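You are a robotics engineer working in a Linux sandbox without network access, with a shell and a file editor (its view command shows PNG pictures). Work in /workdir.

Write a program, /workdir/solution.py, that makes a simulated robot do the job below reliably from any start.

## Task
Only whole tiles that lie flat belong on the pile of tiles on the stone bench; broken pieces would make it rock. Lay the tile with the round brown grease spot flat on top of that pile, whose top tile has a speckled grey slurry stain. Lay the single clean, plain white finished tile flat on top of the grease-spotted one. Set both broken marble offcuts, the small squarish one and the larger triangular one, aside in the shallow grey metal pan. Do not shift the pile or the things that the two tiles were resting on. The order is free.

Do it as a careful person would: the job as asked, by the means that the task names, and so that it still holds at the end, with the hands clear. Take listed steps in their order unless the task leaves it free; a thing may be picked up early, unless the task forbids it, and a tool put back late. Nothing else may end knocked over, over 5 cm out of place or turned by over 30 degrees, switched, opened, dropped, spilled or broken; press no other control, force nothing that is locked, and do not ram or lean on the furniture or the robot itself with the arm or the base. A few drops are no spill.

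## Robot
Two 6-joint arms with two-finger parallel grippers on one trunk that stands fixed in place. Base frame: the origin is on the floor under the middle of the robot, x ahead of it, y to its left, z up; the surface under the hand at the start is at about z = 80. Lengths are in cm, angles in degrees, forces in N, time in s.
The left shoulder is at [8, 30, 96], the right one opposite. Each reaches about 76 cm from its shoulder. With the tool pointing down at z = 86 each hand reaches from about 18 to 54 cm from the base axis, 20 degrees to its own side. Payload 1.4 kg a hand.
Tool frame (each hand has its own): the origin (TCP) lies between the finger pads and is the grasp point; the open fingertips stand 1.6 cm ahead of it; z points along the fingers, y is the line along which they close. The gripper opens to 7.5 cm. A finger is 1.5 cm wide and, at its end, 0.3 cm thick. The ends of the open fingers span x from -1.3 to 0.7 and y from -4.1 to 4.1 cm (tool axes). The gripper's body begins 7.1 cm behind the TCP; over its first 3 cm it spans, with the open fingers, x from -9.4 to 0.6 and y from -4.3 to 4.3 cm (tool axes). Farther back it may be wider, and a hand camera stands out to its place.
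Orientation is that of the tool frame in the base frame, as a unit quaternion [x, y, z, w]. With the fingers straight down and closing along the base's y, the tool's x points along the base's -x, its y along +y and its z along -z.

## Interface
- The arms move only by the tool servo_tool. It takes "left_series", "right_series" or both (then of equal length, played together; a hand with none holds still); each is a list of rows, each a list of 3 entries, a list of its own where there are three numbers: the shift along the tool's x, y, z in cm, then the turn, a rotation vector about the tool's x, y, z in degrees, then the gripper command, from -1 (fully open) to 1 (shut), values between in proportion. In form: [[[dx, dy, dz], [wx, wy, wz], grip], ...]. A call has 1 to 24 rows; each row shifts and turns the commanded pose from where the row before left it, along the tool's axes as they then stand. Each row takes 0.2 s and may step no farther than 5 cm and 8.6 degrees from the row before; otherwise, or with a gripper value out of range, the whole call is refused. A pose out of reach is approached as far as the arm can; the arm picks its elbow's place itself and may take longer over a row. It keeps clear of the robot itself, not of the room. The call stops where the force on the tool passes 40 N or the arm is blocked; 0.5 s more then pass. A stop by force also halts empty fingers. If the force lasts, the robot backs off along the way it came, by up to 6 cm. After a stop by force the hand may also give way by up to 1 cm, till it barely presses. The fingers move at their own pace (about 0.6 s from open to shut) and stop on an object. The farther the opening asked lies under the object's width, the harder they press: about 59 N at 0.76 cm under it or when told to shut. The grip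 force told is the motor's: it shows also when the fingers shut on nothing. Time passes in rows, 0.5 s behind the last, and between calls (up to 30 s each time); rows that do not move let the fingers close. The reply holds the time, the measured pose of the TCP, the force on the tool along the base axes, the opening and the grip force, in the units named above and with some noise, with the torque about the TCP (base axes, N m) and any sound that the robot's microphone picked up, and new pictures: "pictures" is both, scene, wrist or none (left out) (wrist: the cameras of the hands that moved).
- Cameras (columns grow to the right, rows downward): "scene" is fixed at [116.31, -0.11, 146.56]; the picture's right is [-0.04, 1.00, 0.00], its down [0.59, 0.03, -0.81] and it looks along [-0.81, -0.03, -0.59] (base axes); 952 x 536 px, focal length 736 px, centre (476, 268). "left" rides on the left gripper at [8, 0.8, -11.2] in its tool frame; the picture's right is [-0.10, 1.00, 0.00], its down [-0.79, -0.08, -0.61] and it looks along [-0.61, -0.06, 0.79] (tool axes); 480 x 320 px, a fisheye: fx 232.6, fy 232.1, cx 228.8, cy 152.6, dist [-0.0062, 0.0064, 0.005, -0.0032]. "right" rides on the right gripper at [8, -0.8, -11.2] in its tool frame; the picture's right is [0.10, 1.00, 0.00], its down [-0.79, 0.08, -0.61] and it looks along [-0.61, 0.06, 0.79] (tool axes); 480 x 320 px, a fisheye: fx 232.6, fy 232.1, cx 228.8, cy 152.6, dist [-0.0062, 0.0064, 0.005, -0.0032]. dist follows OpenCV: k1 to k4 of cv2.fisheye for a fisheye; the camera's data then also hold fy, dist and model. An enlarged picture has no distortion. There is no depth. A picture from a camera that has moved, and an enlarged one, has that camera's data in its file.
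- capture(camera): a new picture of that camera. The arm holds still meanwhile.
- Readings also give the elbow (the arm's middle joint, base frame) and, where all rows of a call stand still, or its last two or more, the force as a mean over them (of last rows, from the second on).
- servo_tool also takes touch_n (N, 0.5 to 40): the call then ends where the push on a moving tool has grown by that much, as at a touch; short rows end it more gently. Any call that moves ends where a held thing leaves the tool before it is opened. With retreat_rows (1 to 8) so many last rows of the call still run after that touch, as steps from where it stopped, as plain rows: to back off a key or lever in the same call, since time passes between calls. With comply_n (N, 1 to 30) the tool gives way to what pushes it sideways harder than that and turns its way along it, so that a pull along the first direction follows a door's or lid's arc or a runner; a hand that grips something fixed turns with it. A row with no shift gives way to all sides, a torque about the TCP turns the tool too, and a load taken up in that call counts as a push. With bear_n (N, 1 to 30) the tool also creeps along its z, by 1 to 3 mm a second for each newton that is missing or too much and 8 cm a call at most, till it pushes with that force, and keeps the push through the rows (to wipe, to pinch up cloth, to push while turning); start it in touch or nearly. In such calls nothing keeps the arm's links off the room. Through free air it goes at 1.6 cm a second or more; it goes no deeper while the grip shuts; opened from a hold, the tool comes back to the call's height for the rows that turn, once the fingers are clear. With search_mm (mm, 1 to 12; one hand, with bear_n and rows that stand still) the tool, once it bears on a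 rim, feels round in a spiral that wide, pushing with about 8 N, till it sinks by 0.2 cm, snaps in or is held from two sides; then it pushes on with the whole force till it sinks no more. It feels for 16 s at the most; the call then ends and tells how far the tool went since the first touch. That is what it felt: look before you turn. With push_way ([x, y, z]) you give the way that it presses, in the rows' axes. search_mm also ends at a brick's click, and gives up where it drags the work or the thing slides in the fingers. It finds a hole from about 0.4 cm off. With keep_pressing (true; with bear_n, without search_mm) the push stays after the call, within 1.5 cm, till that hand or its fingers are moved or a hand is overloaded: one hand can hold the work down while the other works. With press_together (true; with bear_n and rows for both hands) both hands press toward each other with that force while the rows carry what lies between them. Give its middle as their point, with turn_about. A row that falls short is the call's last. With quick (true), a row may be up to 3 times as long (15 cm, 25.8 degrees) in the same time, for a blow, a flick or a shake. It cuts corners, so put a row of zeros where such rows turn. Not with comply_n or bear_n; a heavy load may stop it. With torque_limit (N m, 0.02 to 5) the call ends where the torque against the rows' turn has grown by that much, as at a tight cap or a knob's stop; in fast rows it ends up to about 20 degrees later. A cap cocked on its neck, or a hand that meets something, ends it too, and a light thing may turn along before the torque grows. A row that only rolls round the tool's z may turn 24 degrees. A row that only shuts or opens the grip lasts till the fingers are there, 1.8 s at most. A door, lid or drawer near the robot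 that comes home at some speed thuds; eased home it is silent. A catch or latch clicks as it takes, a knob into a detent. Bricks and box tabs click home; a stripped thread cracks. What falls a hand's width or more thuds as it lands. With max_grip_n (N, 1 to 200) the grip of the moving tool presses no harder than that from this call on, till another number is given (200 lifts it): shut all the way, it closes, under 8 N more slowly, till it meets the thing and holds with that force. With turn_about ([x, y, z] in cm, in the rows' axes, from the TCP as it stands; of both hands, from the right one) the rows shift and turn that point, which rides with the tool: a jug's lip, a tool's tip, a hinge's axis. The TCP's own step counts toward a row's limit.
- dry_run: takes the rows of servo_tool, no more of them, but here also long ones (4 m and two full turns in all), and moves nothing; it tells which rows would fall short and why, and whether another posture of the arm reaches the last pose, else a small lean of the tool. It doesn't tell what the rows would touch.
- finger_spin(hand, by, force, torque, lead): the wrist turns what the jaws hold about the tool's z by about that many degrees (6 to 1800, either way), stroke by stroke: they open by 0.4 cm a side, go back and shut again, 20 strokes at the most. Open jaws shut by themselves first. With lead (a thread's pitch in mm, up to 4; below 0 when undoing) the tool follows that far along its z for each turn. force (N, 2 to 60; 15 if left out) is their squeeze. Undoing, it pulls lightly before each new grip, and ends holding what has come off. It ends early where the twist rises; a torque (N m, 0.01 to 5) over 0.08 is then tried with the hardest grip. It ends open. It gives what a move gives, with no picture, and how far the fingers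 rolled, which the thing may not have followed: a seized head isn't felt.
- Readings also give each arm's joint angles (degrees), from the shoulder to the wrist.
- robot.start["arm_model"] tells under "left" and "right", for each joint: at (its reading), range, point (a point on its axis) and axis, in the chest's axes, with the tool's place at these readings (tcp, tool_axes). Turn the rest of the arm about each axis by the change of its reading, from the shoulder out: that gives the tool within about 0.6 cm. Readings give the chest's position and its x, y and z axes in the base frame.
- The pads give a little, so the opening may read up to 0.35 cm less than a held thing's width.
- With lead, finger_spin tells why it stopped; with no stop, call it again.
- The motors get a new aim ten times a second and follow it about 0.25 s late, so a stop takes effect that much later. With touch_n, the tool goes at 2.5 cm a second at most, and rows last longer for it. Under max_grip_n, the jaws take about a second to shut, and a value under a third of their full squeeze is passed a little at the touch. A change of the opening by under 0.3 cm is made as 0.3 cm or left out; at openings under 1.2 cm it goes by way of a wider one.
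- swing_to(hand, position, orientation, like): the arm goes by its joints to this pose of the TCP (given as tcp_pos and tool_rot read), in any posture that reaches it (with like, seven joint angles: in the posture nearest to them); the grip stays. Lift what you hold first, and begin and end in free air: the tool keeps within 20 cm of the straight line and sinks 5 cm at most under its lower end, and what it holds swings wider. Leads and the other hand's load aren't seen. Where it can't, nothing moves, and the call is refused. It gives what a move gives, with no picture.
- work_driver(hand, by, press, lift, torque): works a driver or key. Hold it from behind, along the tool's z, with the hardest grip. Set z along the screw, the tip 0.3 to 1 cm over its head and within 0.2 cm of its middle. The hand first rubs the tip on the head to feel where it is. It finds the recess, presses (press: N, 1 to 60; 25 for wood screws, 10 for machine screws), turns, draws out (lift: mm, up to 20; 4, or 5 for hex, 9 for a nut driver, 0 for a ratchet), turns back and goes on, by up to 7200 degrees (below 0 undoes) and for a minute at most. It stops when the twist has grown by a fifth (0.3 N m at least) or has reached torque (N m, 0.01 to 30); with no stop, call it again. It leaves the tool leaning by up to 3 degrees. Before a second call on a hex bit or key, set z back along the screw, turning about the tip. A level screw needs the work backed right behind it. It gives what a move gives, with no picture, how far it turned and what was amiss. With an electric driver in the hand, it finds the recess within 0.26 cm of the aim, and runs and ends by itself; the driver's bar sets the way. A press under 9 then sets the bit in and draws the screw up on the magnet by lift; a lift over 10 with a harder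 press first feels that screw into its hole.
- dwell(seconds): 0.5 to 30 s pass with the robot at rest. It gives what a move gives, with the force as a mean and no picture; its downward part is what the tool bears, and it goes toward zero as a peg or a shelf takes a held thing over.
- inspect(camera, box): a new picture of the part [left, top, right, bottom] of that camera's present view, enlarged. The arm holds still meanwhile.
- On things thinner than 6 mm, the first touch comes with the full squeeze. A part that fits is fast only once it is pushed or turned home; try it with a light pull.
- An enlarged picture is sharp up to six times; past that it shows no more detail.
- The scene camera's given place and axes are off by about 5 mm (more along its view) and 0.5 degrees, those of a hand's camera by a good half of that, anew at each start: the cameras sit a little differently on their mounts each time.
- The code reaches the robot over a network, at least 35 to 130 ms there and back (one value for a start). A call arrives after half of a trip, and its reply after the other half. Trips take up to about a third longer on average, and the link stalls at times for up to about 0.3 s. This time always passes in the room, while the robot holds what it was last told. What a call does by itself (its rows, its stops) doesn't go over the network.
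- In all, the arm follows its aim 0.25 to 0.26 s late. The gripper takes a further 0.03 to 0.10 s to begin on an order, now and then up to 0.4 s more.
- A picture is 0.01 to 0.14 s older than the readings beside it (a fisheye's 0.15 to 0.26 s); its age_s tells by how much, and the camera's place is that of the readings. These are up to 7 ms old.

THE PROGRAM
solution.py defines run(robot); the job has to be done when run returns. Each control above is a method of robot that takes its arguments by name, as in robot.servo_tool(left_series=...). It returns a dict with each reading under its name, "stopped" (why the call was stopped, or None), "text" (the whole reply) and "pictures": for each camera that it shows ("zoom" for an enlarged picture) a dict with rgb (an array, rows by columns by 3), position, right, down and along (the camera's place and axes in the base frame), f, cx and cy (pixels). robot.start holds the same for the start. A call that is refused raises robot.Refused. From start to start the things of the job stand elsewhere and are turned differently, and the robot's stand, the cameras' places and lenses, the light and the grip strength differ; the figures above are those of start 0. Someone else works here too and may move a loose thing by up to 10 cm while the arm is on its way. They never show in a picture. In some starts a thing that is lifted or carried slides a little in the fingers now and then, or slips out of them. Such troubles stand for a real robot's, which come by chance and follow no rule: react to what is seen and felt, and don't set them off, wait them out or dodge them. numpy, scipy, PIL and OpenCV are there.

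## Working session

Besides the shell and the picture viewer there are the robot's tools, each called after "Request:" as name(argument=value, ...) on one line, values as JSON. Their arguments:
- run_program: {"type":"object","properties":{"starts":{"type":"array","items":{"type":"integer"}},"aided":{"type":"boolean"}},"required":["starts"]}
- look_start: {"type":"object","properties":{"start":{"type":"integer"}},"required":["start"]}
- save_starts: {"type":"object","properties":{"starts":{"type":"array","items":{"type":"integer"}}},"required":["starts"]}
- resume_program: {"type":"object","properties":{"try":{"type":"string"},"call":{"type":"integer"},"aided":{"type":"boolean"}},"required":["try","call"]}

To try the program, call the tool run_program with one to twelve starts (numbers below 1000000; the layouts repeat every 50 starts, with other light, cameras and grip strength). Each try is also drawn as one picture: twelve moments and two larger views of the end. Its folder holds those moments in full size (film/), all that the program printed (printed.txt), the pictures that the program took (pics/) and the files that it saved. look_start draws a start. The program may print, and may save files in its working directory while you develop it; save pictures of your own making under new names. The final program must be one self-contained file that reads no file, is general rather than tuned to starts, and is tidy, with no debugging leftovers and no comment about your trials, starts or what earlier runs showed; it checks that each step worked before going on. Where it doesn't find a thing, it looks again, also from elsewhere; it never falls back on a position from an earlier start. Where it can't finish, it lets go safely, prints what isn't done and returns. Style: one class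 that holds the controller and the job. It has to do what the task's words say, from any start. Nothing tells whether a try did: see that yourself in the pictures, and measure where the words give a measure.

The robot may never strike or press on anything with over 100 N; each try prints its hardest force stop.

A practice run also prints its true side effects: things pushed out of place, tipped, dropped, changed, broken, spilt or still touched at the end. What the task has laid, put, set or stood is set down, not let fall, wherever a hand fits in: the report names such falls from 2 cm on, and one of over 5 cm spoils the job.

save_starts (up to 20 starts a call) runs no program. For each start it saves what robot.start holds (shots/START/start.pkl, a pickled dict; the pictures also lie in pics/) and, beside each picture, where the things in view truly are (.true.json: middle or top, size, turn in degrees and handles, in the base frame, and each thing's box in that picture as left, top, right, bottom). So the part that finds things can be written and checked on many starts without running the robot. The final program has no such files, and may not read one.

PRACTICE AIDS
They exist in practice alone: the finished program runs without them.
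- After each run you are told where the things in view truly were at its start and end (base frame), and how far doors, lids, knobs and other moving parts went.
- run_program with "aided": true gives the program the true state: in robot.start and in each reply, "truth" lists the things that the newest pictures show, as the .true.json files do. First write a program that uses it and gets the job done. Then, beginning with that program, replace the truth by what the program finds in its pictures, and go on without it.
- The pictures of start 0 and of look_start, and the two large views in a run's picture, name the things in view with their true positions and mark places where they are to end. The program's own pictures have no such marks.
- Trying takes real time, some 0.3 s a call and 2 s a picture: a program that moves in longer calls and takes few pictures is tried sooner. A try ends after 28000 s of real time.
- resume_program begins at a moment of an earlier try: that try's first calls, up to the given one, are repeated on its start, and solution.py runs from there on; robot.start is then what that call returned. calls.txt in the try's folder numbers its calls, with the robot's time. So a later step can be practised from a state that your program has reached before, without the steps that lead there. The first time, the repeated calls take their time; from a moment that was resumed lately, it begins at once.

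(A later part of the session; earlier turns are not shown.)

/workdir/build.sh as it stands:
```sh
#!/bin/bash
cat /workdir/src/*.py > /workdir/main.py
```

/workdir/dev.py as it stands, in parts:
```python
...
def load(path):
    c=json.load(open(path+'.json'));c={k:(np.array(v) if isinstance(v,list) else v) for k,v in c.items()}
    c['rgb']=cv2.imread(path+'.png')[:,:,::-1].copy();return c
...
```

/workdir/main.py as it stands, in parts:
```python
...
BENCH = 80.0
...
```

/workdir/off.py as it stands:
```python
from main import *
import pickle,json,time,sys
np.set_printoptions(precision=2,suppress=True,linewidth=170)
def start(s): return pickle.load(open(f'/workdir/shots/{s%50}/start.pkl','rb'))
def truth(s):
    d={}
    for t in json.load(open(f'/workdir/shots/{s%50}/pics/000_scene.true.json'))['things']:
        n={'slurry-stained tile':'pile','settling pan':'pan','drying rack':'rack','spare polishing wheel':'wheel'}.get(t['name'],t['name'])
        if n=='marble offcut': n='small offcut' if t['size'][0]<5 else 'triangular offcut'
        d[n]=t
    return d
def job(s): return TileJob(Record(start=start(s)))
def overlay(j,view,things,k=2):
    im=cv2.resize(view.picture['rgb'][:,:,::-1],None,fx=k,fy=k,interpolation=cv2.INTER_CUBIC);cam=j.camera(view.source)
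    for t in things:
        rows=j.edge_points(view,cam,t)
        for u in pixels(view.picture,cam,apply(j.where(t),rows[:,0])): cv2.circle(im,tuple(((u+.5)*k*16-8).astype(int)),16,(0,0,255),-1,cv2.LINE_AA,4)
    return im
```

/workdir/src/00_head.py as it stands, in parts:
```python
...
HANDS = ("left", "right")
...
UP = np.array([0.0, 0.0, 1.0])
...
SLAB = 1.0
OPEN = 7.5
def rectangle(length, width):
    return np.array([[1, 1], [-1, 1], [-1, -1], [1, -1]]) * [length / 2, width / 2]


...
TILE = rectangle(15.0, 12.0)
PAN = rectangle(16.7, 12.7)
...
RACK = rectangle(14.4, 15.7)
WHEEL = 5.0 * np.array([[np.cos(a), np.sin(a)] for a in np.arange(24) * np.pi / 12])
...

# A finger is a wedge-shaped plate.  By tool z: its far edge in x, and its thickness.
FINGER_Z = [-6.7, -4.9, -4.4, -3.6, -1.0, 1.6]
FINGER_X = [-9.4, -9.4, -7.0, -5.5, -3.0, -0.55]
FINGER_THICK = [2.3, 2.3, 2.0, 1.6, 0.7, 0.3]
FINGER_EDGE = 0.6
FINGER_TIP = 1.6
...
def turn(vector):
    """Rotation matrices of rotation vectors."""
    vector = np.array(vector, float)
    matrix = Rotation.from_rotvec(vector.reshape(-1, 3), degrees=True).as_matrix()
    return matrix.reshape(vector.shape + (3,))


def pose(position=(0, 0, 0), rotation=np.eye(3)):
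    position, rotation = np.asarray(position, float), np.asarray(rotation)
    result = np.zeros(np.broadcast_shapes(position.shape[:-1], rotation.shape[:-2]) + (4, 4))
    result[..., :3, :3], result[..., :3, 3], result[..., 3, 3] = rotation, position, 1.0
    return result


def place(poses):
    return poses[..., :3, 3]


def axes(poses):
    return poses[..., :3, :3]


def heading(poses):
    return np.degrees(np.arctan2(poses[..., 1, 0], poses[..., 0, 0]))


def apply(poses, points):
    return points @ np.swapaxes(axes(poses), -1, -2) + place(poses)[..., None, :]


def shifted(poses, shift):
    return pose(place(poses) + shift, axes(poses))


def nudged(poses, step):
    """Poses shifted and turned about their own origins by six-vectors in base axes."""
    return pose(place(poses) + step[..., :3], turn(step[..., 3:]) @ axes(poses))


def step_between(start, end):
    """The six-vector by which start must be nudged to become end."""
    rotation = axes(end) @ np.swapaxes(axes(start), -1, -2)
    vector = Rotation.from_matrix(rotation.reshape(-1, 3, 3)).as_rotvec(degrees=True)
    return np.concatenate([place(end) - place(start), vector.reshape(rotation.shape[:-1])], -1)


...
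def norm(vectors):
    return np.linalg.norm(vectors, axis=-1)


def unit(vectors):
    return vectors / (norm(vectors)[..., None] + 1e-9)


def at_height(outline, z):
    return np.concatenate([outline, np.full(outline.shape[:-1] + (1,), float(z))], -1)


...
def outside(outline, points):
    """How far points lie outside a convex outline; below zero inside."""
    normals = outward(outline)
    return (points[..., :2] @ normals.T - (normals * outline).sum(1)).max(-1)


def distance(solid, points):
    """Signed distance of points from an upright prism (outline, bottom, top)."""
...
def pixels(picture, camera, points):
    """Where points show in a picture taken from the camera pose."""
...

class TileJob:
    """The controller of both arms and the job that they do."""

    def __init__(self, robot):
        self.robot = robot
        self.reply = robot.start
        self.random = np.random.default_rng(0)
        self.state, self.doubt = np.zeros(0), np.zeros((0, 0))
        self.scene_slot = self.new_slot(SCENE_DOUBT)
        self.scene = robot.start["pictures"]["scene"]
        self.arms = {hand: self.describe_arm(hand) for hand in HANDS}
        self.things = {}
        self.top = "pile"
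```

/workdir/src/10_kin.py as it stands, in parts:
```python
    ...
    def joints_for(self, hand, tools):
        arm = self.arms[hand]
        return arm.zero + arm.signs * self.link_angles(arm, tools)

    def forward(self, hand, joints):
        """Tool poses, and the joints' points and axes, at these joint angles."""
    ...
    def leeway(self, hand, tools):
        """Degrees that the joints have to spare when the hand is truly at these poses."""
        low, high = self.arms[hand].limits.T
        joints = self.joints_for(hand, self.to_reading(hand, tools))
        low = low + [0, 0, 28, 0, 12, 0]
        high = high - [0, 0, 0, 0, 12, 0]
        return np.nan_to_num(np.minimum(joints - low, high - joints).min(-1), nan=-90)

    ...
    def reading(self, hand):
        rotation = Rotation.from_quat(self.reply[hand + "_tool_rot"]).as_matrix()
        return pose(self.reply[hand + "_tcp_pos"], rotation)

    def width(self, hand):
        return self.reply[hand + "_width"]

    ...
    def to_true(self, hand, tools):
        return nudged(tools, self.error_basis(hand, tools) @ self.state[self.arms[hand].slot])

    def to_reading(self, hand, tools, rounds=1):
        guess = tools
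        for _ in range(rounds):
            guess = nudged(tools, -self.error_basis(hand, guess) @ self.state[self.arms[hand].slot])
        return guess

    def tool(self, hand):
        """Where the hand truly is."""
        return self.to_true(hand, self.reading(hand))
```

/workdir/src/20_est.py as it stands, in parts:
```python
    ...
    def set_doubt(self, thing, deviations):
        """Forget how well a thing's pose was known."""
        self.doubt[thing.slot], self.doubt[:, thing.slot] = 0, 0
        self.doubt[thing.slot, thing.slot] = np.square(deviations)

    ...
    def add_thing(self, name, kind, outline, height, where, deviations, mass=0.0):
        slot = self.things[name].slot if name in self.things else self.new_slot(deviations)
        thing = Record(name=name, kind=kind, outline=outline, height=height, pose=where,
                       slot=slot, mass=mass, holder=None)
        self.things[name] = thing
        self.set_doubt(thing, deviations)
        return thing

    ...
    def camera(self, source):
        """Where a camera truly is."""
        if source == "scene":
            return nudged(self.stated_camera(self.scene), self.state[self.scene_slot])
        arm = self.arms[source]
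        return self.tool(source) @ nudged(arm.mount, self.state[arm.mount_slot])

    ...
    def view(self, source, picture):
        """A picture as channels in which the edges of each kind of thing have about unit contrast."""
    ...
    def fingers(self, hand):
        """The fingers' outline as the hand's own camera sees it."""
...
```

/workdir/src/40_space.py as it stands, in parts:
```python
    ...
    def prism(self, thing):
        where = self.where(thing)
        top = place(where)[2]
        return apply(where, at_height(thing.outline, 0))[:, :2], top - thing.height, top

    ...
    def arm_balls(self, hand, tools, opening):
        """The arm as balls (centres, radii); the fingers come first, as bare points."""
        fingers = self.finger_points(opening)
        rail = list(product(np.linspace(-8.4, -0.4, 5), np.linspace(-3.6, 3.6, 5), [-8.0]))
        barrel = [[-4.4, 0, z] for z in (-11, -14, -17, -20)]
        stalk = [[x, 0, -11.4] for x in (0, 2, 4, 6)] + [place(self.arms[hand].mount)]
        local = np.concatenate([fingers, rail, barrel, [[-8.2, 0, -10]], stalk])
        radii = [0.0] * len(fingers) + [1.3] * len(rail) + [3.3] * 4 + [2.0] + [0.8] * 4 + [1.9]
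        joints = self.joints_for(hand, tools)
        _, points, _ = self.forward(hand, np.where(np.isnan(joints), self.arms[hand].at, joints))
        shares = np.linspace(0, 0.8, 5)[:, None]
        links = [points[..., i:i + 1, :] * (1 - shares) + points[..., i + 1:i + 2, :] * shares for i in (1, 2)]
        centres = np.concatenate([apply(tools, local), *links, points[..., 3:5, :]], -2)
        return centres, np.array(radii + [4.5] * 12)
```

```bash
cd /workdir; cat >> src/40_space.py <<'EOF'

    def solids(self, skip):
        """Prisms for the robot's trunk and for the things that stand on the bench."""
        found = [TRUNK]
        for thing in self.things.values():
            if thing.holder is not None or thing.name in skip:
                continue
            outline, bottom, top = self.prism(thing)
            middle = outline.mean(0)
            if thing.kind == "pan":
                outer, inner = (middle + scale * (outline - middle) for scale in (1.03, 0.92))
                found += [(np.array([outer[i - 1], outer[i], inner[i], inner[i - 1]]), bottom, top)
                          for i in range(4)]
            else:
                found.append((outline, bottom, top))
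            if thing.kind == "rack":
                found.append((middle + 1.08 * (outline - middle), bottom, bottom + 2))
        return found

    def clearance(self, hand, tools, opening, skip=(), load=None, extra=()):
        """How far the arm and its load stay from everything but the things to skip, with the
        hand at these poses.  The fingers are allowed closer than the rest of the arm."""
        centres, radii = self.arm_balls(hand, tools, opening)
        bulky = radii > 0
        if load is not None:
            rim = np.concatenate([load.outline + share * (np.roll(load.outline, 1, 0) - load.outline)
                                  for share in np.arange(6) / 6])
            centres = np.concatenate([centres, apply(tools @ load.pose, at_height(rim, -SLAB))], -2)
            radii, bulky = np.pad(radii, (0, len(rim))), np.pad(bulky, (0, len(rim)))
        gaps = centres[..., 2] - BENCH + 0.6 * ~bulky
        for solid in [*self.solids(skip), *extra]:
            gaps = np.minimum(gaps, distance(solid, centres))
        other = HANDS[1 - HANDS.index(hand)]
        balls, sizes = self.arm_balls(other, self.tool(other), OPEN)
        apart = norm(centres[..., bulky, None, :] - balls[sizes > 1.5]) - sizes[sizes > 1.5] - 6
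        gaps[..., bulky] = np.minimum(gaps[..., bulky], apart.min(-1))
        return (gaps - radii - 0.4 * bulky).min(-1)
EOF
cat > src/50_move.py <<'EOF'

    # -------------------------------------------------------------- moving

    def call(self, control, **arguments):
        self.reply = {**self.reply, **getattr(self.robot, control)(**arguments)}
        return self.reply

    def send(self, hand, path, **options):
        """Lead the hand through these poses, as read.  False if it was stopped on the way."""
        arm = self.arms[hand]
        before = np.concatenate([self.reading(hand)[None], path[:-1]])
        steps = step_between(before, path).reshape(-1, 2, 3) @ axes(before)
        rows = [[*step.tolist(), float(np.clip(1 - 2 * arm.opening / OPEN, -1, 1))] for step in steps]
        for first in range(0, len(rows), 24):
            if self.call("servo_tool", **{hand + "_series": rows[first:first + 24]}, **options)["stopped"]:
                return False
        return True

    def grip(self, hand, opening, steps=1):
        """Open or shut the fingers on the spot."""
        for value in np.linspace(self.width(hand), opening, steps + 1)[1:]:
            self.arms[hand].opening = value
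            self.send(hand, np.array([self.reading(hand)] * 2))

    @staticmethod
    def between(start, end, count):
        return nudged(start, np.linspace(0, 1, count + 1)[1:, None] * step_between(start, end))

    def line(self, hand, goal, pace=2.0, settle=0, **options):
        """Move straight to a true pose, so many cm a row, and then work off the joints' lag."""
        goal = self.to_reading(hand, goal, 3)
        for attempt in range(settle + 1):
            step = step_between(self.reading(hand), goal)
            if attempt and norm(step[:3]) < 0.12 and norm(step[3:]) < 0.5:
                break
            count = int(max(norm(step[:3]), norm(step[3:]) / 2.5) / min(pace, 3.0)) + 1
            if not self.send(hand, self.between(self.reading(hand), goal, count), **options):
                return False
        return True

    def reach(self, hand, goal, pace=2.0, settle=0):
        if not self.line(hand, goal, pace, settle):
            raise Setback(f"the {hand} hand was stopped: {self.reply['stopped']}")

    def route(self, hand, goal):
        """Joint angles along the shortest way to a pose that keeps well clear of everything."""
        arm, here = self.arms[hand], self.tool(hand)
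        opening = max(self.width(hand), arm.opening)

        def joints(tool):
            return self.joints_for(hand, self.to_reading(hand, tool, 3))

        def eased(tool):
            options = [shifted(tool, rise * UP - back * tool[:3, 2])
                       for rise, back in ((6, 0), (12, 0), (0, 6), (8, 6), (16, 6))]
            return [[]] + [[joints(option)] for option in options if self.leeway(hand, option) > 0]

        start, end = self.joints_for(hand, self.reading(hand)), joints(goal)
        if np.isnan(start).any():
            start = np.array(self.reply[hand + "_joint angles"])[JOINTS]
        middles = [[], [joints(self.rest_pose(hand))], [(start + end) / 2 - [0, 20, 10, -20, 0, 0]]]
        ways = [np.array([start, *first, *middle, *last, end])
                for first, middle, last in product(eased(here), middles, eased(goal))]
        ways.sort(key=lambda way: norm(np.diff(way, axis=0)).sum())
        need = np.minimum(self.clearance(hand, np.array([here, goal]), opening, load=arm.load) - 0.2, 3.0)
        best, best_spare = None, -1.0
        for way in ways:
            way = np.concatenate([np.linspace(a, b, int(np.abs(b - a).max() / 4) + 2)
                                  for a, b in zip(way, way[1:])])
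            if np.isnan(way).any() or (way[1:] < arm.limits[:, 0] - 3).any() or (way[1:] > arm.limits[:, 1] + 3).any():
                continue
            tools = self.to_true(hand, self.forward(hand, way)[0])
            wanted = np.minimum(3.0, (need + 0.15 * norm(place(tools)[:, None] - place(tools)[[0, -1]])).min(1))
            spare = (self.clearance(hand, tools, opening, load=arm.load) - wanted).min()
            if spare > best_spare:
                best, best_spare = way, spare
            if spare >= 0:
                break
        if best is None:
            raise Setback(f"the {hand} hand finds no clear way")
        return best

    def travel(self, hand, goal, settle=0):
        """Bring the hand to a true pose through free air, by its joints."""
        way = self.route(hand, goal)
        fine = np.concatenate([np.linspace(a, b, 8, endpoint=False) for a, b in zip(way, way[1:])] + [way[-1:]])
        tools = self.forward(hand, fine)[0]
        steps = step_between(tools[:-1], tools[1:])
        rows = np.cumsum(np.maximum(norm(steps[:, :3]) / 3.2, norm(steps[:, 3:]) / 7.0))
        marks = np.linspace(0, rows[-1], int(rows[-1]) + 2)[1:]
        path = tools[1:][np.minimum(np.searchsorted(rows, marks), len(rows) - 1)]
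        if not self.send(hand, path):
            raise Setback(f"the {hand} hand was stopped: {self.reply['stopped']}")
        self.reach(hand, goal, settle=settle)

    def rest_pose(self, hand):
        side = 1 if hand == "left" else -1
        return hand_pose([26, 42 * side, BENCH + 24], 30 * side, 90)

    def rest(self, hand):
        if norm(place(self.tool(hand)) - place(self.rest_pose(hand))) > 4:
            self.travel(hand, self.rest_pose(hand))

    # -------------------------------------------------------------- looking

    def wrist_view(self, hand):
        return self.view(hand, self.call("capture", camera=hand)["pictures"][hand])

    def zoom_view(self, source, points, margin=20):
        """An enlarged picture of the part of a camera's view that holds these points."""
        whole = self.robot.start["pictures"][source]
        spots = pixels(whole, self.camera(source), points)
        size = np.array(whole["rgb"].shape[1::-1])
        low, high = np.maximum(spots.min(0) - margin, 0), np.minimum(spots.max(0) + margin, size)
        if (high - low < 1.5 * margin).any():
            return None
        box = [int(edge) for edge in (*low, *high)]
        return self.view(source, self.call("inspect", camera=source, box=box)["pictures"]["zoom"])
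EOF
timeout 100 python - <<'EOF'
import pickle,numpy as np
log=pickle.load(open('/workdir/runs/005_start5/log.pkl','rb'))
print({k:(v if k!='rgb' else v.shape) for k,v in log[0][1].items()})
EOF
ls runs/003_start0/pics runs/004_start0/pics; cat runs/003_start0/pics/*zoom*.json runs/004_start0/pics/*zoom*.json | head -60; cat runs/003_start0/calls.txt | cut -c1-200
```

```text
{'position': array([ 23.98, -14.36, 114.19]), 'right': array([-0.3243,  0.9316, -0.1641]), 'down': array([0.3713, 0.2849, 0.8838]), 'along': array([ 0.87  ,  0.2256, -0.4383]), 'f': 232.6, 'cx': 228.8, 'cy': 152.6, 'fy': 232.1, 'dist': array([-0.0062,  0.0064,  0.005 , -0.0032]), 'model': 'fisheye', 'age_s': 0.199, 'rgb': (320, 480, 3)}
runs/003_start0/pics:
000_left.json
000_left.png
000_right.json
000_right.png
000_scene.json
000_scene.png
035_right.json
035_right.png
035_scene.json
035_scene.png
036_zoom.json
036_zoom.png
037_zoom.json
037_zoom.png
039_zoom.json
039_zoom.png
041_zoom.json
041_zoom.png

runs/004_start0/pics:
000_left.json
000_left.png
000_right.json
000_right.png
000_scene.json
000_scene.png
004_right.json
004_right.png
010_right.json
010_right.png
015_right.json
015_right.png
019_right.json
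019_right.png
024_right.json
024_right.png
030_right.json
030_right.png
034_right.json
034_right.png
039_right.json
039_right.png
045_right.json
045_right.png
049_left.json
049_left.png
054_left.json
054_left.png
058_left.json
058_left.png
063_left.json
063_left.png
068_left.json
068_left.png
072_left.json
072_left.png
077_left.json
077_left.png
082_left.json
082_left.png
086_left.json
086_left.png
091_left.json
091_left.png
096_left.json
096_left.png
100_left.json
100_left.png
103_zoom.json
103_zoom.png
105_zoom.json
105_zoom.png
{"position": [116.31, -0.11, 146.56], "right": [-0.0425, 0.9991, 0.0], "down": [0.587, 0.025, -0.8092], "along": [-0.8085, -0.0344, -0.5875], "f": 2013.6, "cx": 601.8, "cy": 437.6, "age_s": 0.064}{"position": [53.57, -13.65, 105.3], "right": [0.0682, -0.0531, -0.9963], "down": [-0.9894, -0.1321, -0.0606], "along": [-0.1284, 0.9898, -0.0616], "f": 395.2, "cx": 212.6, "cy": 267.8, "age_s": 0.247}{"position": [116.31, -0.11, 146.56], "right": [-0.0425, 0.9991, 0.0], "down": [0.587, 0.025, -0.8092], "along": [-0.8085, -0.0344, -0.5875], "f": 2013.6, "cx": 601.8, "cy": 437.6, "age_s": 0.089}{"position": [116.31, -0.11, 146.56], "right": [-0.0425, 0.9991, 0.0], "down": [0.587, 0.025, -0.8092], "along": [-0.8085, -0.0344, -0.5875], "f": 2013.6, "cx": 601.8, "cy": 437.6, "age_s": 0.045}{"position": [116.31, -0.11, 146.56], "right": [-0.0425, 0.9991, 0.0], "down": [0.587, 0.025, -0.8092], "along": [-0.8085, -0.0344, -0.5875], "f": 2055.6, "cx": 1218.6, "cy": 396.4, "age_s": 0.066}{"position": [116.31, -0.11, 146.56], "right": [-0.0425, 0.9991, 0.0], "down": [0.587, 0.025, -0.8092], "along": [-0.8085, -0.0344, -0.5875], "f": 2055.6, "cx": 1218.6, "cy": 396.4, "age_s": 0.053}1 0.8 s servo_tool
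2 1.5 s servo_tool
3 3.1 s servo_tool
4 3.9 s servo_tool
5 4.6 s servo_tool
6 5.4 s servo_tool
7 6.1 s servo_tool
8 6.9 s servo_tool
9 7.6 s servo_tool
10 8.4 s servo_tool
11 9.1 s servo_tool
12 9.9 s servo_tool
13 10.7 s servo_tool
14 11.4 s servo_tool
15 12.2 s servo_tool
16 12.9 s servo_tool
17 13.7 s servo_tool
18 14.4 s servo_tool
19 15.2 s servo_tool
20 15.9 s servo_tool
21 16.7 s servo_tool
22 17.5 s servo_tool
23 18.2 s servo_tool
24 19.0 s servo_tool
25 19.7 s servo_tool
26 20.5 s servo_tool
27 21.2 s servo_tool
28 21.3 s dry_run
29 22.8 s swing_to
30 23.6 s servo_tool
31 24.4 s servo_tool
32 24.4 s inspect
33 24.5 s inspect
34 25.5 s servo_tool
35 25.5 s inspect
36 26.7 s servo_tool
37 26.7 s inspect
```

```bash
cd /workdir; python - <<'EOF'
import re
p='src/00_head.py';s=open(p).read()
s=s.replace('''

# A finger is a wedge''','''
TRUNK = (rectangle(22.0, 90.0), 0.0, 93.0)

# A finger is a wedge''')
s=s.replace('''def place(poses):''','''def hand_pose(position, yaw, pitch, roll=0):
    """A tool that points to the yaw and dips by the pitch; unrolled, its jaws close sideways."""
    return pose(position, turn(yaw * UP) @ turn([0, 90 + pitch, 0]) @ turn(roll * UP))


def place(poses):''')
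s=s.replace('''def step_between(''','''def levelled(where):
    """A tile's pose laid level, with its x axis pointing away from the robot."""
    return pose(place(where), turn(((heading(where) + 90) % 180 - 90) * UP))


def tipped(where, pivot, angle):
    """A tile's pose with the near end raised about a line on its underside, at x = pivot."""
    hinge = pose([pivot, 0, -SLAB])
    return where @ hinge @ pose(rotation=turn([0, angle, 0])) @ np.linalg.inv(hinge)


def step_between(''')
s=s.replace('''class TileJob:''','''class Setback(Exception):
    """A step did not work out and has to be tried anew."""


class TileJob:''')
open(p,'w').write(s)
EOF
cat > src/60_tiles.py <<'EOF'

    # -------------------------------------------------------------- the tiles

    def pinches(self, tile, support):
        """Ways to pinch a tile by its faces clear of its support: the tool's pose in the tile's
        axes, the overhang that the lower finger needs on the pile, and a cost."""
        frame = levelled(tile.pose)
        beneath = apply(np.linalg.inv(frame) @ support.pose, at_height(support.outline, 0))[:, :2]
        z, x = np.meshgrid(np.arange(FINGER_TIP, -6.7, -0.3), np.arange(FINGER_EDGE, -9.5, -0.285))
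        face = np.c_[x.ravel(), 0 * x.ravel(), z.ravel()][(x >= np.interp(z, FINGER_Z, FINGER_X)).ravel()]
        spots = np.array(list(product(np.arange(-8, -4, 0.2), np.arange(-6.6, 6.7, 0.2), [-SLAB / 2])))
        found = []
        for roll, yaw in product((-90, 90), range(-60, 61, 10)):
            grips = hand_pose(spots, yaw, 0, roll)
            points = apply(grips, face)[..., :2]
            under = outside(TILE, points) < 0
            count = under.sum(1)
            middle = (points * under[..., None]).sum(1) / np.maximum(count, 1)[:, None]
            spread = (points - middle[:, None]) * under[..., None]
            spread = np.swapaxes(spread, 1, 2) @ spread / np.maximum(count, 1)[:, None, None]
            sag = norm(np.linalg.solve(spread + 1e-3 * np.eye(2), middle[..., None])[..., 0])
            gap = outside(beneath, points).min(1)
            overhang = np.where(np.abs(points[..., 1]) < 6.6, points[..., 0], -9).max(1) + 7.5 + 0.7
            cost = sag + 40 * np.maximum(0.9 - gap, 0) + 8 * np.maximum(overhang - 3.5, 0)
            usable = (count > 25) & (gap > 0.5) & (overhang < 5.2) & ~(under & (face[:, 2] < -4)).any(1)
            found += [Record(grip=grips[i], overhang=overhang[i], cost=cost[i], pivot=min(7.5, beneath[:, 0].max()))
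                      for i in np.flatnonzero(usable)[np.argsort(cost[usable])][:40:4]]
        return found

    def laid_pose(self, overhang, tip):
        """Where the tile is to be when it is let go over the pile."""
        return tipped(levelled(self.things[self.top].pose) @ pose([-overhang, 0, SLAB]), 7.5, tip)

    @staticmethod
    def pinch_path(grip):
        """The poses from which a hand looks at a tile and slides on to it."""
        before = shifted(grip, -5.5 * unit(grip[:3, 2] * [1, 1, 0]))
        return np.array([shifted(before, 8 * UP), before, grip])

    @staticmethod
    def carry_path(start, end):
        height = max(place(start)[2], place(end)[2]) + 4.5
        return np.array([start, *(shifted(tool, (height - place(tool)[2]) * UP) for tool in (start, end)), end])

    def along(self, corners):
        return np.concatenate([corners[:1], *(self.between(a, b, 6) for a, b in zip(corners, corners[1:]))])

    def plan_tile(self, tile, support, hands=HANDS, like=None):
        """The cheapest pinch with which one arm can take the tile to the pile.  Where the wrist
        cannot hold the tool level, the tile is tipped as it is taken or laid."""
        frame, tips, plans = levelled(tile.pose), np.array([0, 2.5, 5, 7.5, 10, 12.5]), []
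        options = self.pinches(tile, support)
        if like is not None:
            options = [o for o in options if norm(step_between(o.grip, like)[3:]) < 15]
        for hand in hands if options else ():
            takes = np.array([[self.pinch_path(tipped(frame, o.pivot, tip) @ o.grip) for tip in tips]
                              for o in options])
            lays = np.array([[self.pinch_path(self.laid_pose(o.overhang, tip) @ o.grip) for tip in tips]
                             for o in options])
            costs = [2.5 * tips + 3 * np.maximum(6 - spare, 0) + 1000 * (spare < 1.5)
                     for spare in (self.leeway(hand, ends[:, :, 1:]).min(-1) for ends in (takes, lays))]
            for option, take, lay, take_cost, lay_cost in zip(options, takes, lays, *costs):
                i, j = take_cost.argmin(), lay_cost.argmin()
                plans.append(Record(
                    hand=hand, grip=option.grip, overhang=option.overhang, take=take[i], lay=lay[j],
                    take_tip=tips[i], lay_tip=tips[j], pivot=option.pivot,
                    opening=min(OPEN, 4.0 + 0.4 * tips[i]), cost=option.cost + take_cost[i] + lay_cost[j]))
        for plan in sorted(plans, key=lambda plan: plan.cost)[:60]:
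            load = Record(outline=TILE, pose=np.linalg.inv(plan.grip))
            carry = self.along(self.carry_path(plan.take[2], plan.lay[2]))
            paths = [(self.along(plan.take), plan.opening, None), (carry, SLAB, None),
                     (carry[4:-4], SLAB, load), (self.along(plan.lay[1:]), 4.0, None)]
            if plan.cost < 1000 and all(
                    self.leeway(plan.hand, path).min() > 0
                    and self.clearance(plan.hand, path, opening, [tile.name], held).min() > 0.4
                    for path, opening, held in paths):
                return plan
        raise Setback(f"no way to pinch the {tile.name}")

    def take_hold(self, hand, thing, where, deviations):
        tool = self.tool(hand)
        thing.holder, thing.pose = hand, np.linalg.inv(tool) @ where
        self.arms[hand].load = thing
        thing.pose = np.linalg.inv(self.tool(hand)) @ where
        self.set_doubt(thing, deviations)

    def let_go(self, thing, z, deviations):
        """Note that a thing now lies flat with its top at height z."""
        where = self.where(thing)
        self.arms[thing.holder].load, thing.holder = None, None
        thing.pose = pose([*place(where)[:2], z], turn(heading(where) * UP))
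        self.set_doubt(thing, deviations)

    def plan_push(self, start, end):
        """A hand and its way for pushing a tile with the sloping edges of both open fingers.
        Start and end lie on the tile's upper edge, with x along the push."""
        plans = []
        for hand, pitch in product(HANDS, (52, 48, 56, 60, 44, 66)):
            contact = np.array([np.interp(0.7, FINGER_Z, FINGER_X), 0, 0.7])
            grip = hand_pose([0, 0, 0], 0, pitch) @ pose(-contact)
            before = start @ pose([-2.0, 0, 0]) @ grip
            path = np.array([shifted(before, 5 * UP), before, end @ grip])
            spare = self.leeway(hand, self.along(path)).min()
            if spare > 0 and self.clearance(hand, self.along(path)[:9], OPEN).min() > 0.5:
                plans.append((min(spare, 12) - abs(pitch - 52), hand, path))
        if not plans:
            raise Setback("no way to push the tile into line")
        return max(plans, key=lambda plan: plan[0])[1:]
EOF
./build.sh
cat >> off.py <<'EOF'
def inject(j,T,dev=None):
    g=lambda n:pose(T[n]['centre'][:2]+[T[n]['foot_top_z'][1]],turn(T[n]['yaw']*UP))
    r=pose(rotation=turn(-90*UP));d=dev or [.02,.02,.02,.02,.02,.05]
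    for n in('pile','grease-spotted tile','finished tile'):
        j.add_thing(n,'marble',TILE,11. if n=='pile' else 1.,levelled(g(n)@r),d,.49)
    j.add_thing('rack','rack',RACK,7.,g('rack')@r,d);j.add_thing('wheel','wheel',WHEEL,12.5,g('wheel'),d)
    j.add_thing('pan','pan',PAN,2.2,g('pan')@r,d)
def parked(j):
    for h in HANDS:
        p=j.rest_pose(h);j.reply={**j.reply,h+'_tcp_pos':place(p),h+'_tool_rot':Rotation.from_matrix(axes(p)).as_quat()}
EOF
cat > t12.py <<'EOF'
from off import *
for s in (3,4,6,0,5,16,22,1):
    j=job(s);T=truth(s);inject(j,T);parked(j)
    for n,su in(('grease-spotted tile','rack'),('finished tile','wheel')):
        t0=time.time()
        try:
            p=j.plan_tile(j.things[n],j.things[su])
            print(s,T['pile']['centre'][:2],n[:6],p.hand,place(p.grip),'z',p.grip[:2,2],'up',p.grip[2,1].round(),'ov %.1f'%p.overhang,p.take_tip,p.lay_tip,'cost %.0f'%p.cost,'%.1fs'%(time.time()-t0),end=' ')
            t=j.things[n];t.pose=j.laid_pose(p.overhang,0);end=j.laid_pose(0,0);e=pose([-7.5,0,0])
            h,path=j.plan_push(t.pose@e,end@e);print('push',h,path[0][:3,2]);t.pose=end;j.top=n
        except Setback as e: print(s,n,e)
EOF
timeout 500 python t12.py
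```

```text
3 grease-spotted tile no way to pinch the grease-spotted tile
3 finished tile no way to pinch the finished tile
4 grease-spotted tile no way to pinch the grease-spotted tile
4 finished tile no way to pinch the finished tile
6 grease-spotted tile no way to pinch the grease-spotted tile
6 finished tile no way to pinch the finished tile
0 grease-spotted tile no way to pinch the grease-spotted tile
0 finished tile no way to pinch the finished tile
5 grease-spotted tile no way to pinch the grease-spotted tile
5 finished tile no way to pinch the finished tile
16 grease-spotted tile no way to pinch the grease-spotted tile
16 finished tile no way to pinch the finished tile
22 grease-spotted tile no way to pinch the grease-spotted tile
22 finished tile no way to pinch the finished tile
1 grease-spotted tile no way to pinch the grease-spotted tile
1 finished tile no way to pinch the finished tile
```

```bash
cd /workdir; cat > t13.py <<'EOF'
from off import *
j=job(0);T=truth(0);inject(j,T);parked(j)
t=j.things['grease-spotted tile'];o=j.pinches(t,j.things['rack']);print(len(o))
for x in sorted(o,key=lambda x:x.cost)[:8]:
    take=j.pinch_path(levelled(t.pose)@x.grip);lay=j.pinch_path(j.laid_pose(x.overhang,0)@x.grip)
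    print(place(x.grip),x.grip[:3,2],x.grip[2,1],x.overhang,x.cost,j.leeway('right',take),j.leeway('right',lay),j.clearance('right',take,4,[t.name]),j.clearance('right',lay,4,[t.name]))
print(j.joints_for('right',take),j.joints_for('left',j.rest_pose('left')))
EOF
timeout 100 python t13.py
```

```text
209
[-6.4  4.6 -0.5] [1. 0. 0.] -1.0 3.4000000000000012 13.31631401785003 [ 7.98 -8.05  0.09] [11.6  11.6  17.14] [-1.89 -1.89 -1.89] [-1.89 -1.89 -1.89]
[-6.4  4.8 -0.5] [ 0.98 -0.17  0.  ] -1.0 3.469462420759677 16.05625812275145 [13.29 -0.74  5.39] [0.74 0.74 6.35] [-1.89 -1.89 -1.89] [-1.89 -1.89 -1.89]
[-5.8  4.6 -0.5] [1. 0. 0.] -1.0 4.000000000000003 16.24393354734588 [ 8.59 -7.18  1.  ] [11.6  11.6  17.14] [-1.89 -1.89 -1.89] [-1.89 -1.89 -1.89]
[-6.   5.6 -0.5] [ 0.5  -0.87  0.  ] 1.0 3.5196152422706657 17.124314827146396 [-90. -90. -90.] [-90. -90. -90.] [-1.89 -1.91 -4.66] [-1.89 -1.89 -1.89]
[-6.4  5.4 -0.5] [ 0.77 -0.64  0.  ] -1.0 3.3727764182210977 17.76552081209984 [-13.76 -13.76  -7.43] [-90. -90. -90.] [-1.89 -1.89 -1.89] [-1.89 -1.89 -1.89]
[-6.6  4.8 -0.5] [1. 0. 0.] -1.0 3.200000000000002 17.772430390765845 [ 7.98 -8.05  0.04] [11.5  11.5  17.02] [-1.89 -1.89 -1.89] [-1.89 -1.89 -1.89]
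[-6.4  5.  -0.5] [ 0.94 -0.34  0.  ] -0.9999999999999999 3.488199070653316 18.318432842035428 [ 6.41  6.41 11.19] [-9.25 -9.25 -3.8 ] [-1.89 -1.89 -1.89] [-1.89 -1.89 -1.89]
[-7.   4.8 -0.5] [ 0.98 -0.17  0.  ] -1.0 2.8694624207596764 18.593818185303736 [12.71 -1.52  4.53] [0.74 0.74 6.35] [-1.89 -1.89 -1.89] [-1.89 -1.89 -1.89]
[[ 48.61  35.46 129.11 -74.57 148.61 -90.  ]
 [ 48.61  53.09 125.71 -88.8  148.61 -90.  ]
 [ 41.89  55.3  117.42 -82.73 141.9  -90.  ]] [-30.8    2.49  88.35  89.16  90.    -0.81]
```

```bash
cd /workdir; python - <<'EOF'
p='src/40_space.py';s=open(p).read()
s=s.replace('''        shares = np.linspace(0, 0.8, 5)[:, None]
        links = [points[..., i:i + 1, :] * (1 - shares) + points[..., i + 1:i + 2, :] * shares for i in (1, 2)]
        centres = np.concatenate([apply(tools, local), *links, points[..., 3:5, :]], -2)
        return centres, np.array(radii + [4.5] * 12)''','''        shares = np.linspace(0, 0.8, 5)[:, None]
        links = [points[..., i:i + 1, :] * (1 - shares) + points[..., i + 1:i + 2, :] * shares for i in (1, 2)]
        centres = np.concatenate([apply(tools, local), links[0][..., 2:, :], links[1], points[..., 3:5, :]], -2)
        return centres, np.array(radii + [4.5] * 8 + [4.0] * 2)''')
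open(p,'w').write(s)
p='src/50_move.py';s=open(p).read()
s=s.replace("hand_pose([26, 42 * side, BENCH + 24], 30 * side, 90)","hand_pose([30, 44 * side, BENCH + 22], 30 * side, 75)")
open(p,'w').write(s)
p='src/60_tiles.py';s=open(p).read()
s=s.replace('''        before = shifted(grip, -5.5 * unit(grip[:3, 2] * [1, 1, 0]))
''','''        ahead = unit(grip[:3, 2] * [1, 1, 0])
        before = nudged(grip, np.r_[-4.5 * ahead, 4 * np.cross(UP, ahead)])
''')
open(p,'w').write(s)
EOF
./build.sh; timeout 500 python t12.py
```

```text
3 [54.0, 5.0] grease right [-6.4  4.6 -0.5] z [1. 0.] up -1.0 ov 3.4 5.0 0.0 cost 26 4.0s 3 grease-spotted tile no way to push the tile into line
3 finished tile no way to pinch the finished tile
4 [54.0, 10.0] grease right [-6.4  4.6 -0.5] z [1. 0.] up -1.0 ov 3.4 2.5 0.0 cost 21 3.9s 4 grease-spotted tile no way to push the tile into line
4 finished tile no way to pinch the finished tile
6 [59.0, 0.0] grease right [-6.4  4.6 -0.5] z [1. 0.] up -1.0 ov 3.4 5.0 0.0 cost 26 3.9s 6 grease-spotted tile no way to push the tile into line
6 finished tile no way to pinch the finished tile
0 [59.0, 5.0] grease right [-6.4  4.6 -0.5] z [1. 0.] up -1.0 ov 3.4 2.5 0.0 cost 20 3.9s 0 grease-spotted tile no way to push the tile into line
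0 finished tile no way to pinch the finished tile
5 [59.0, 10.0] grease right [-6.6  4.6 -0.5] z [0.98 0.17] up -1.0 ov 3.3 2.5 0.0 cost 27 4.0s 5 grease-spotted tile no way to push the tile into line
5 finished tile no way to pinch the finished tile
16 [64.0, 0.0] grease right [-6.4  4.6 -0.5] z [1. 0.] up -1.0 ov 3.4 2.5 0.0 cost 20 4.0s 16 grease-spotted tile no way to push the tile into line
16 finished tile no way to pinch the finished tile
22 grease-spotted tile no way to pinch the grease-spotted tile
22 [64.0, 5.0] finish right [-6.4 -3.6 -0.5] z [1. 0.] up 1.0 ov 3.4 0.0 0.0 cost 9 5.9s 22 finished tile no way to push the tile into line
1 [64.0, 10.0] grease right [-6.6  4.6 -0.5] z [0.98 0.17] up -1.0 ov 3.3 0.0 0.0 cost 21 4.0s 1 grease-spotted tile no way to push the tile into line
1 finished tile no way to pinch the finished tile
```

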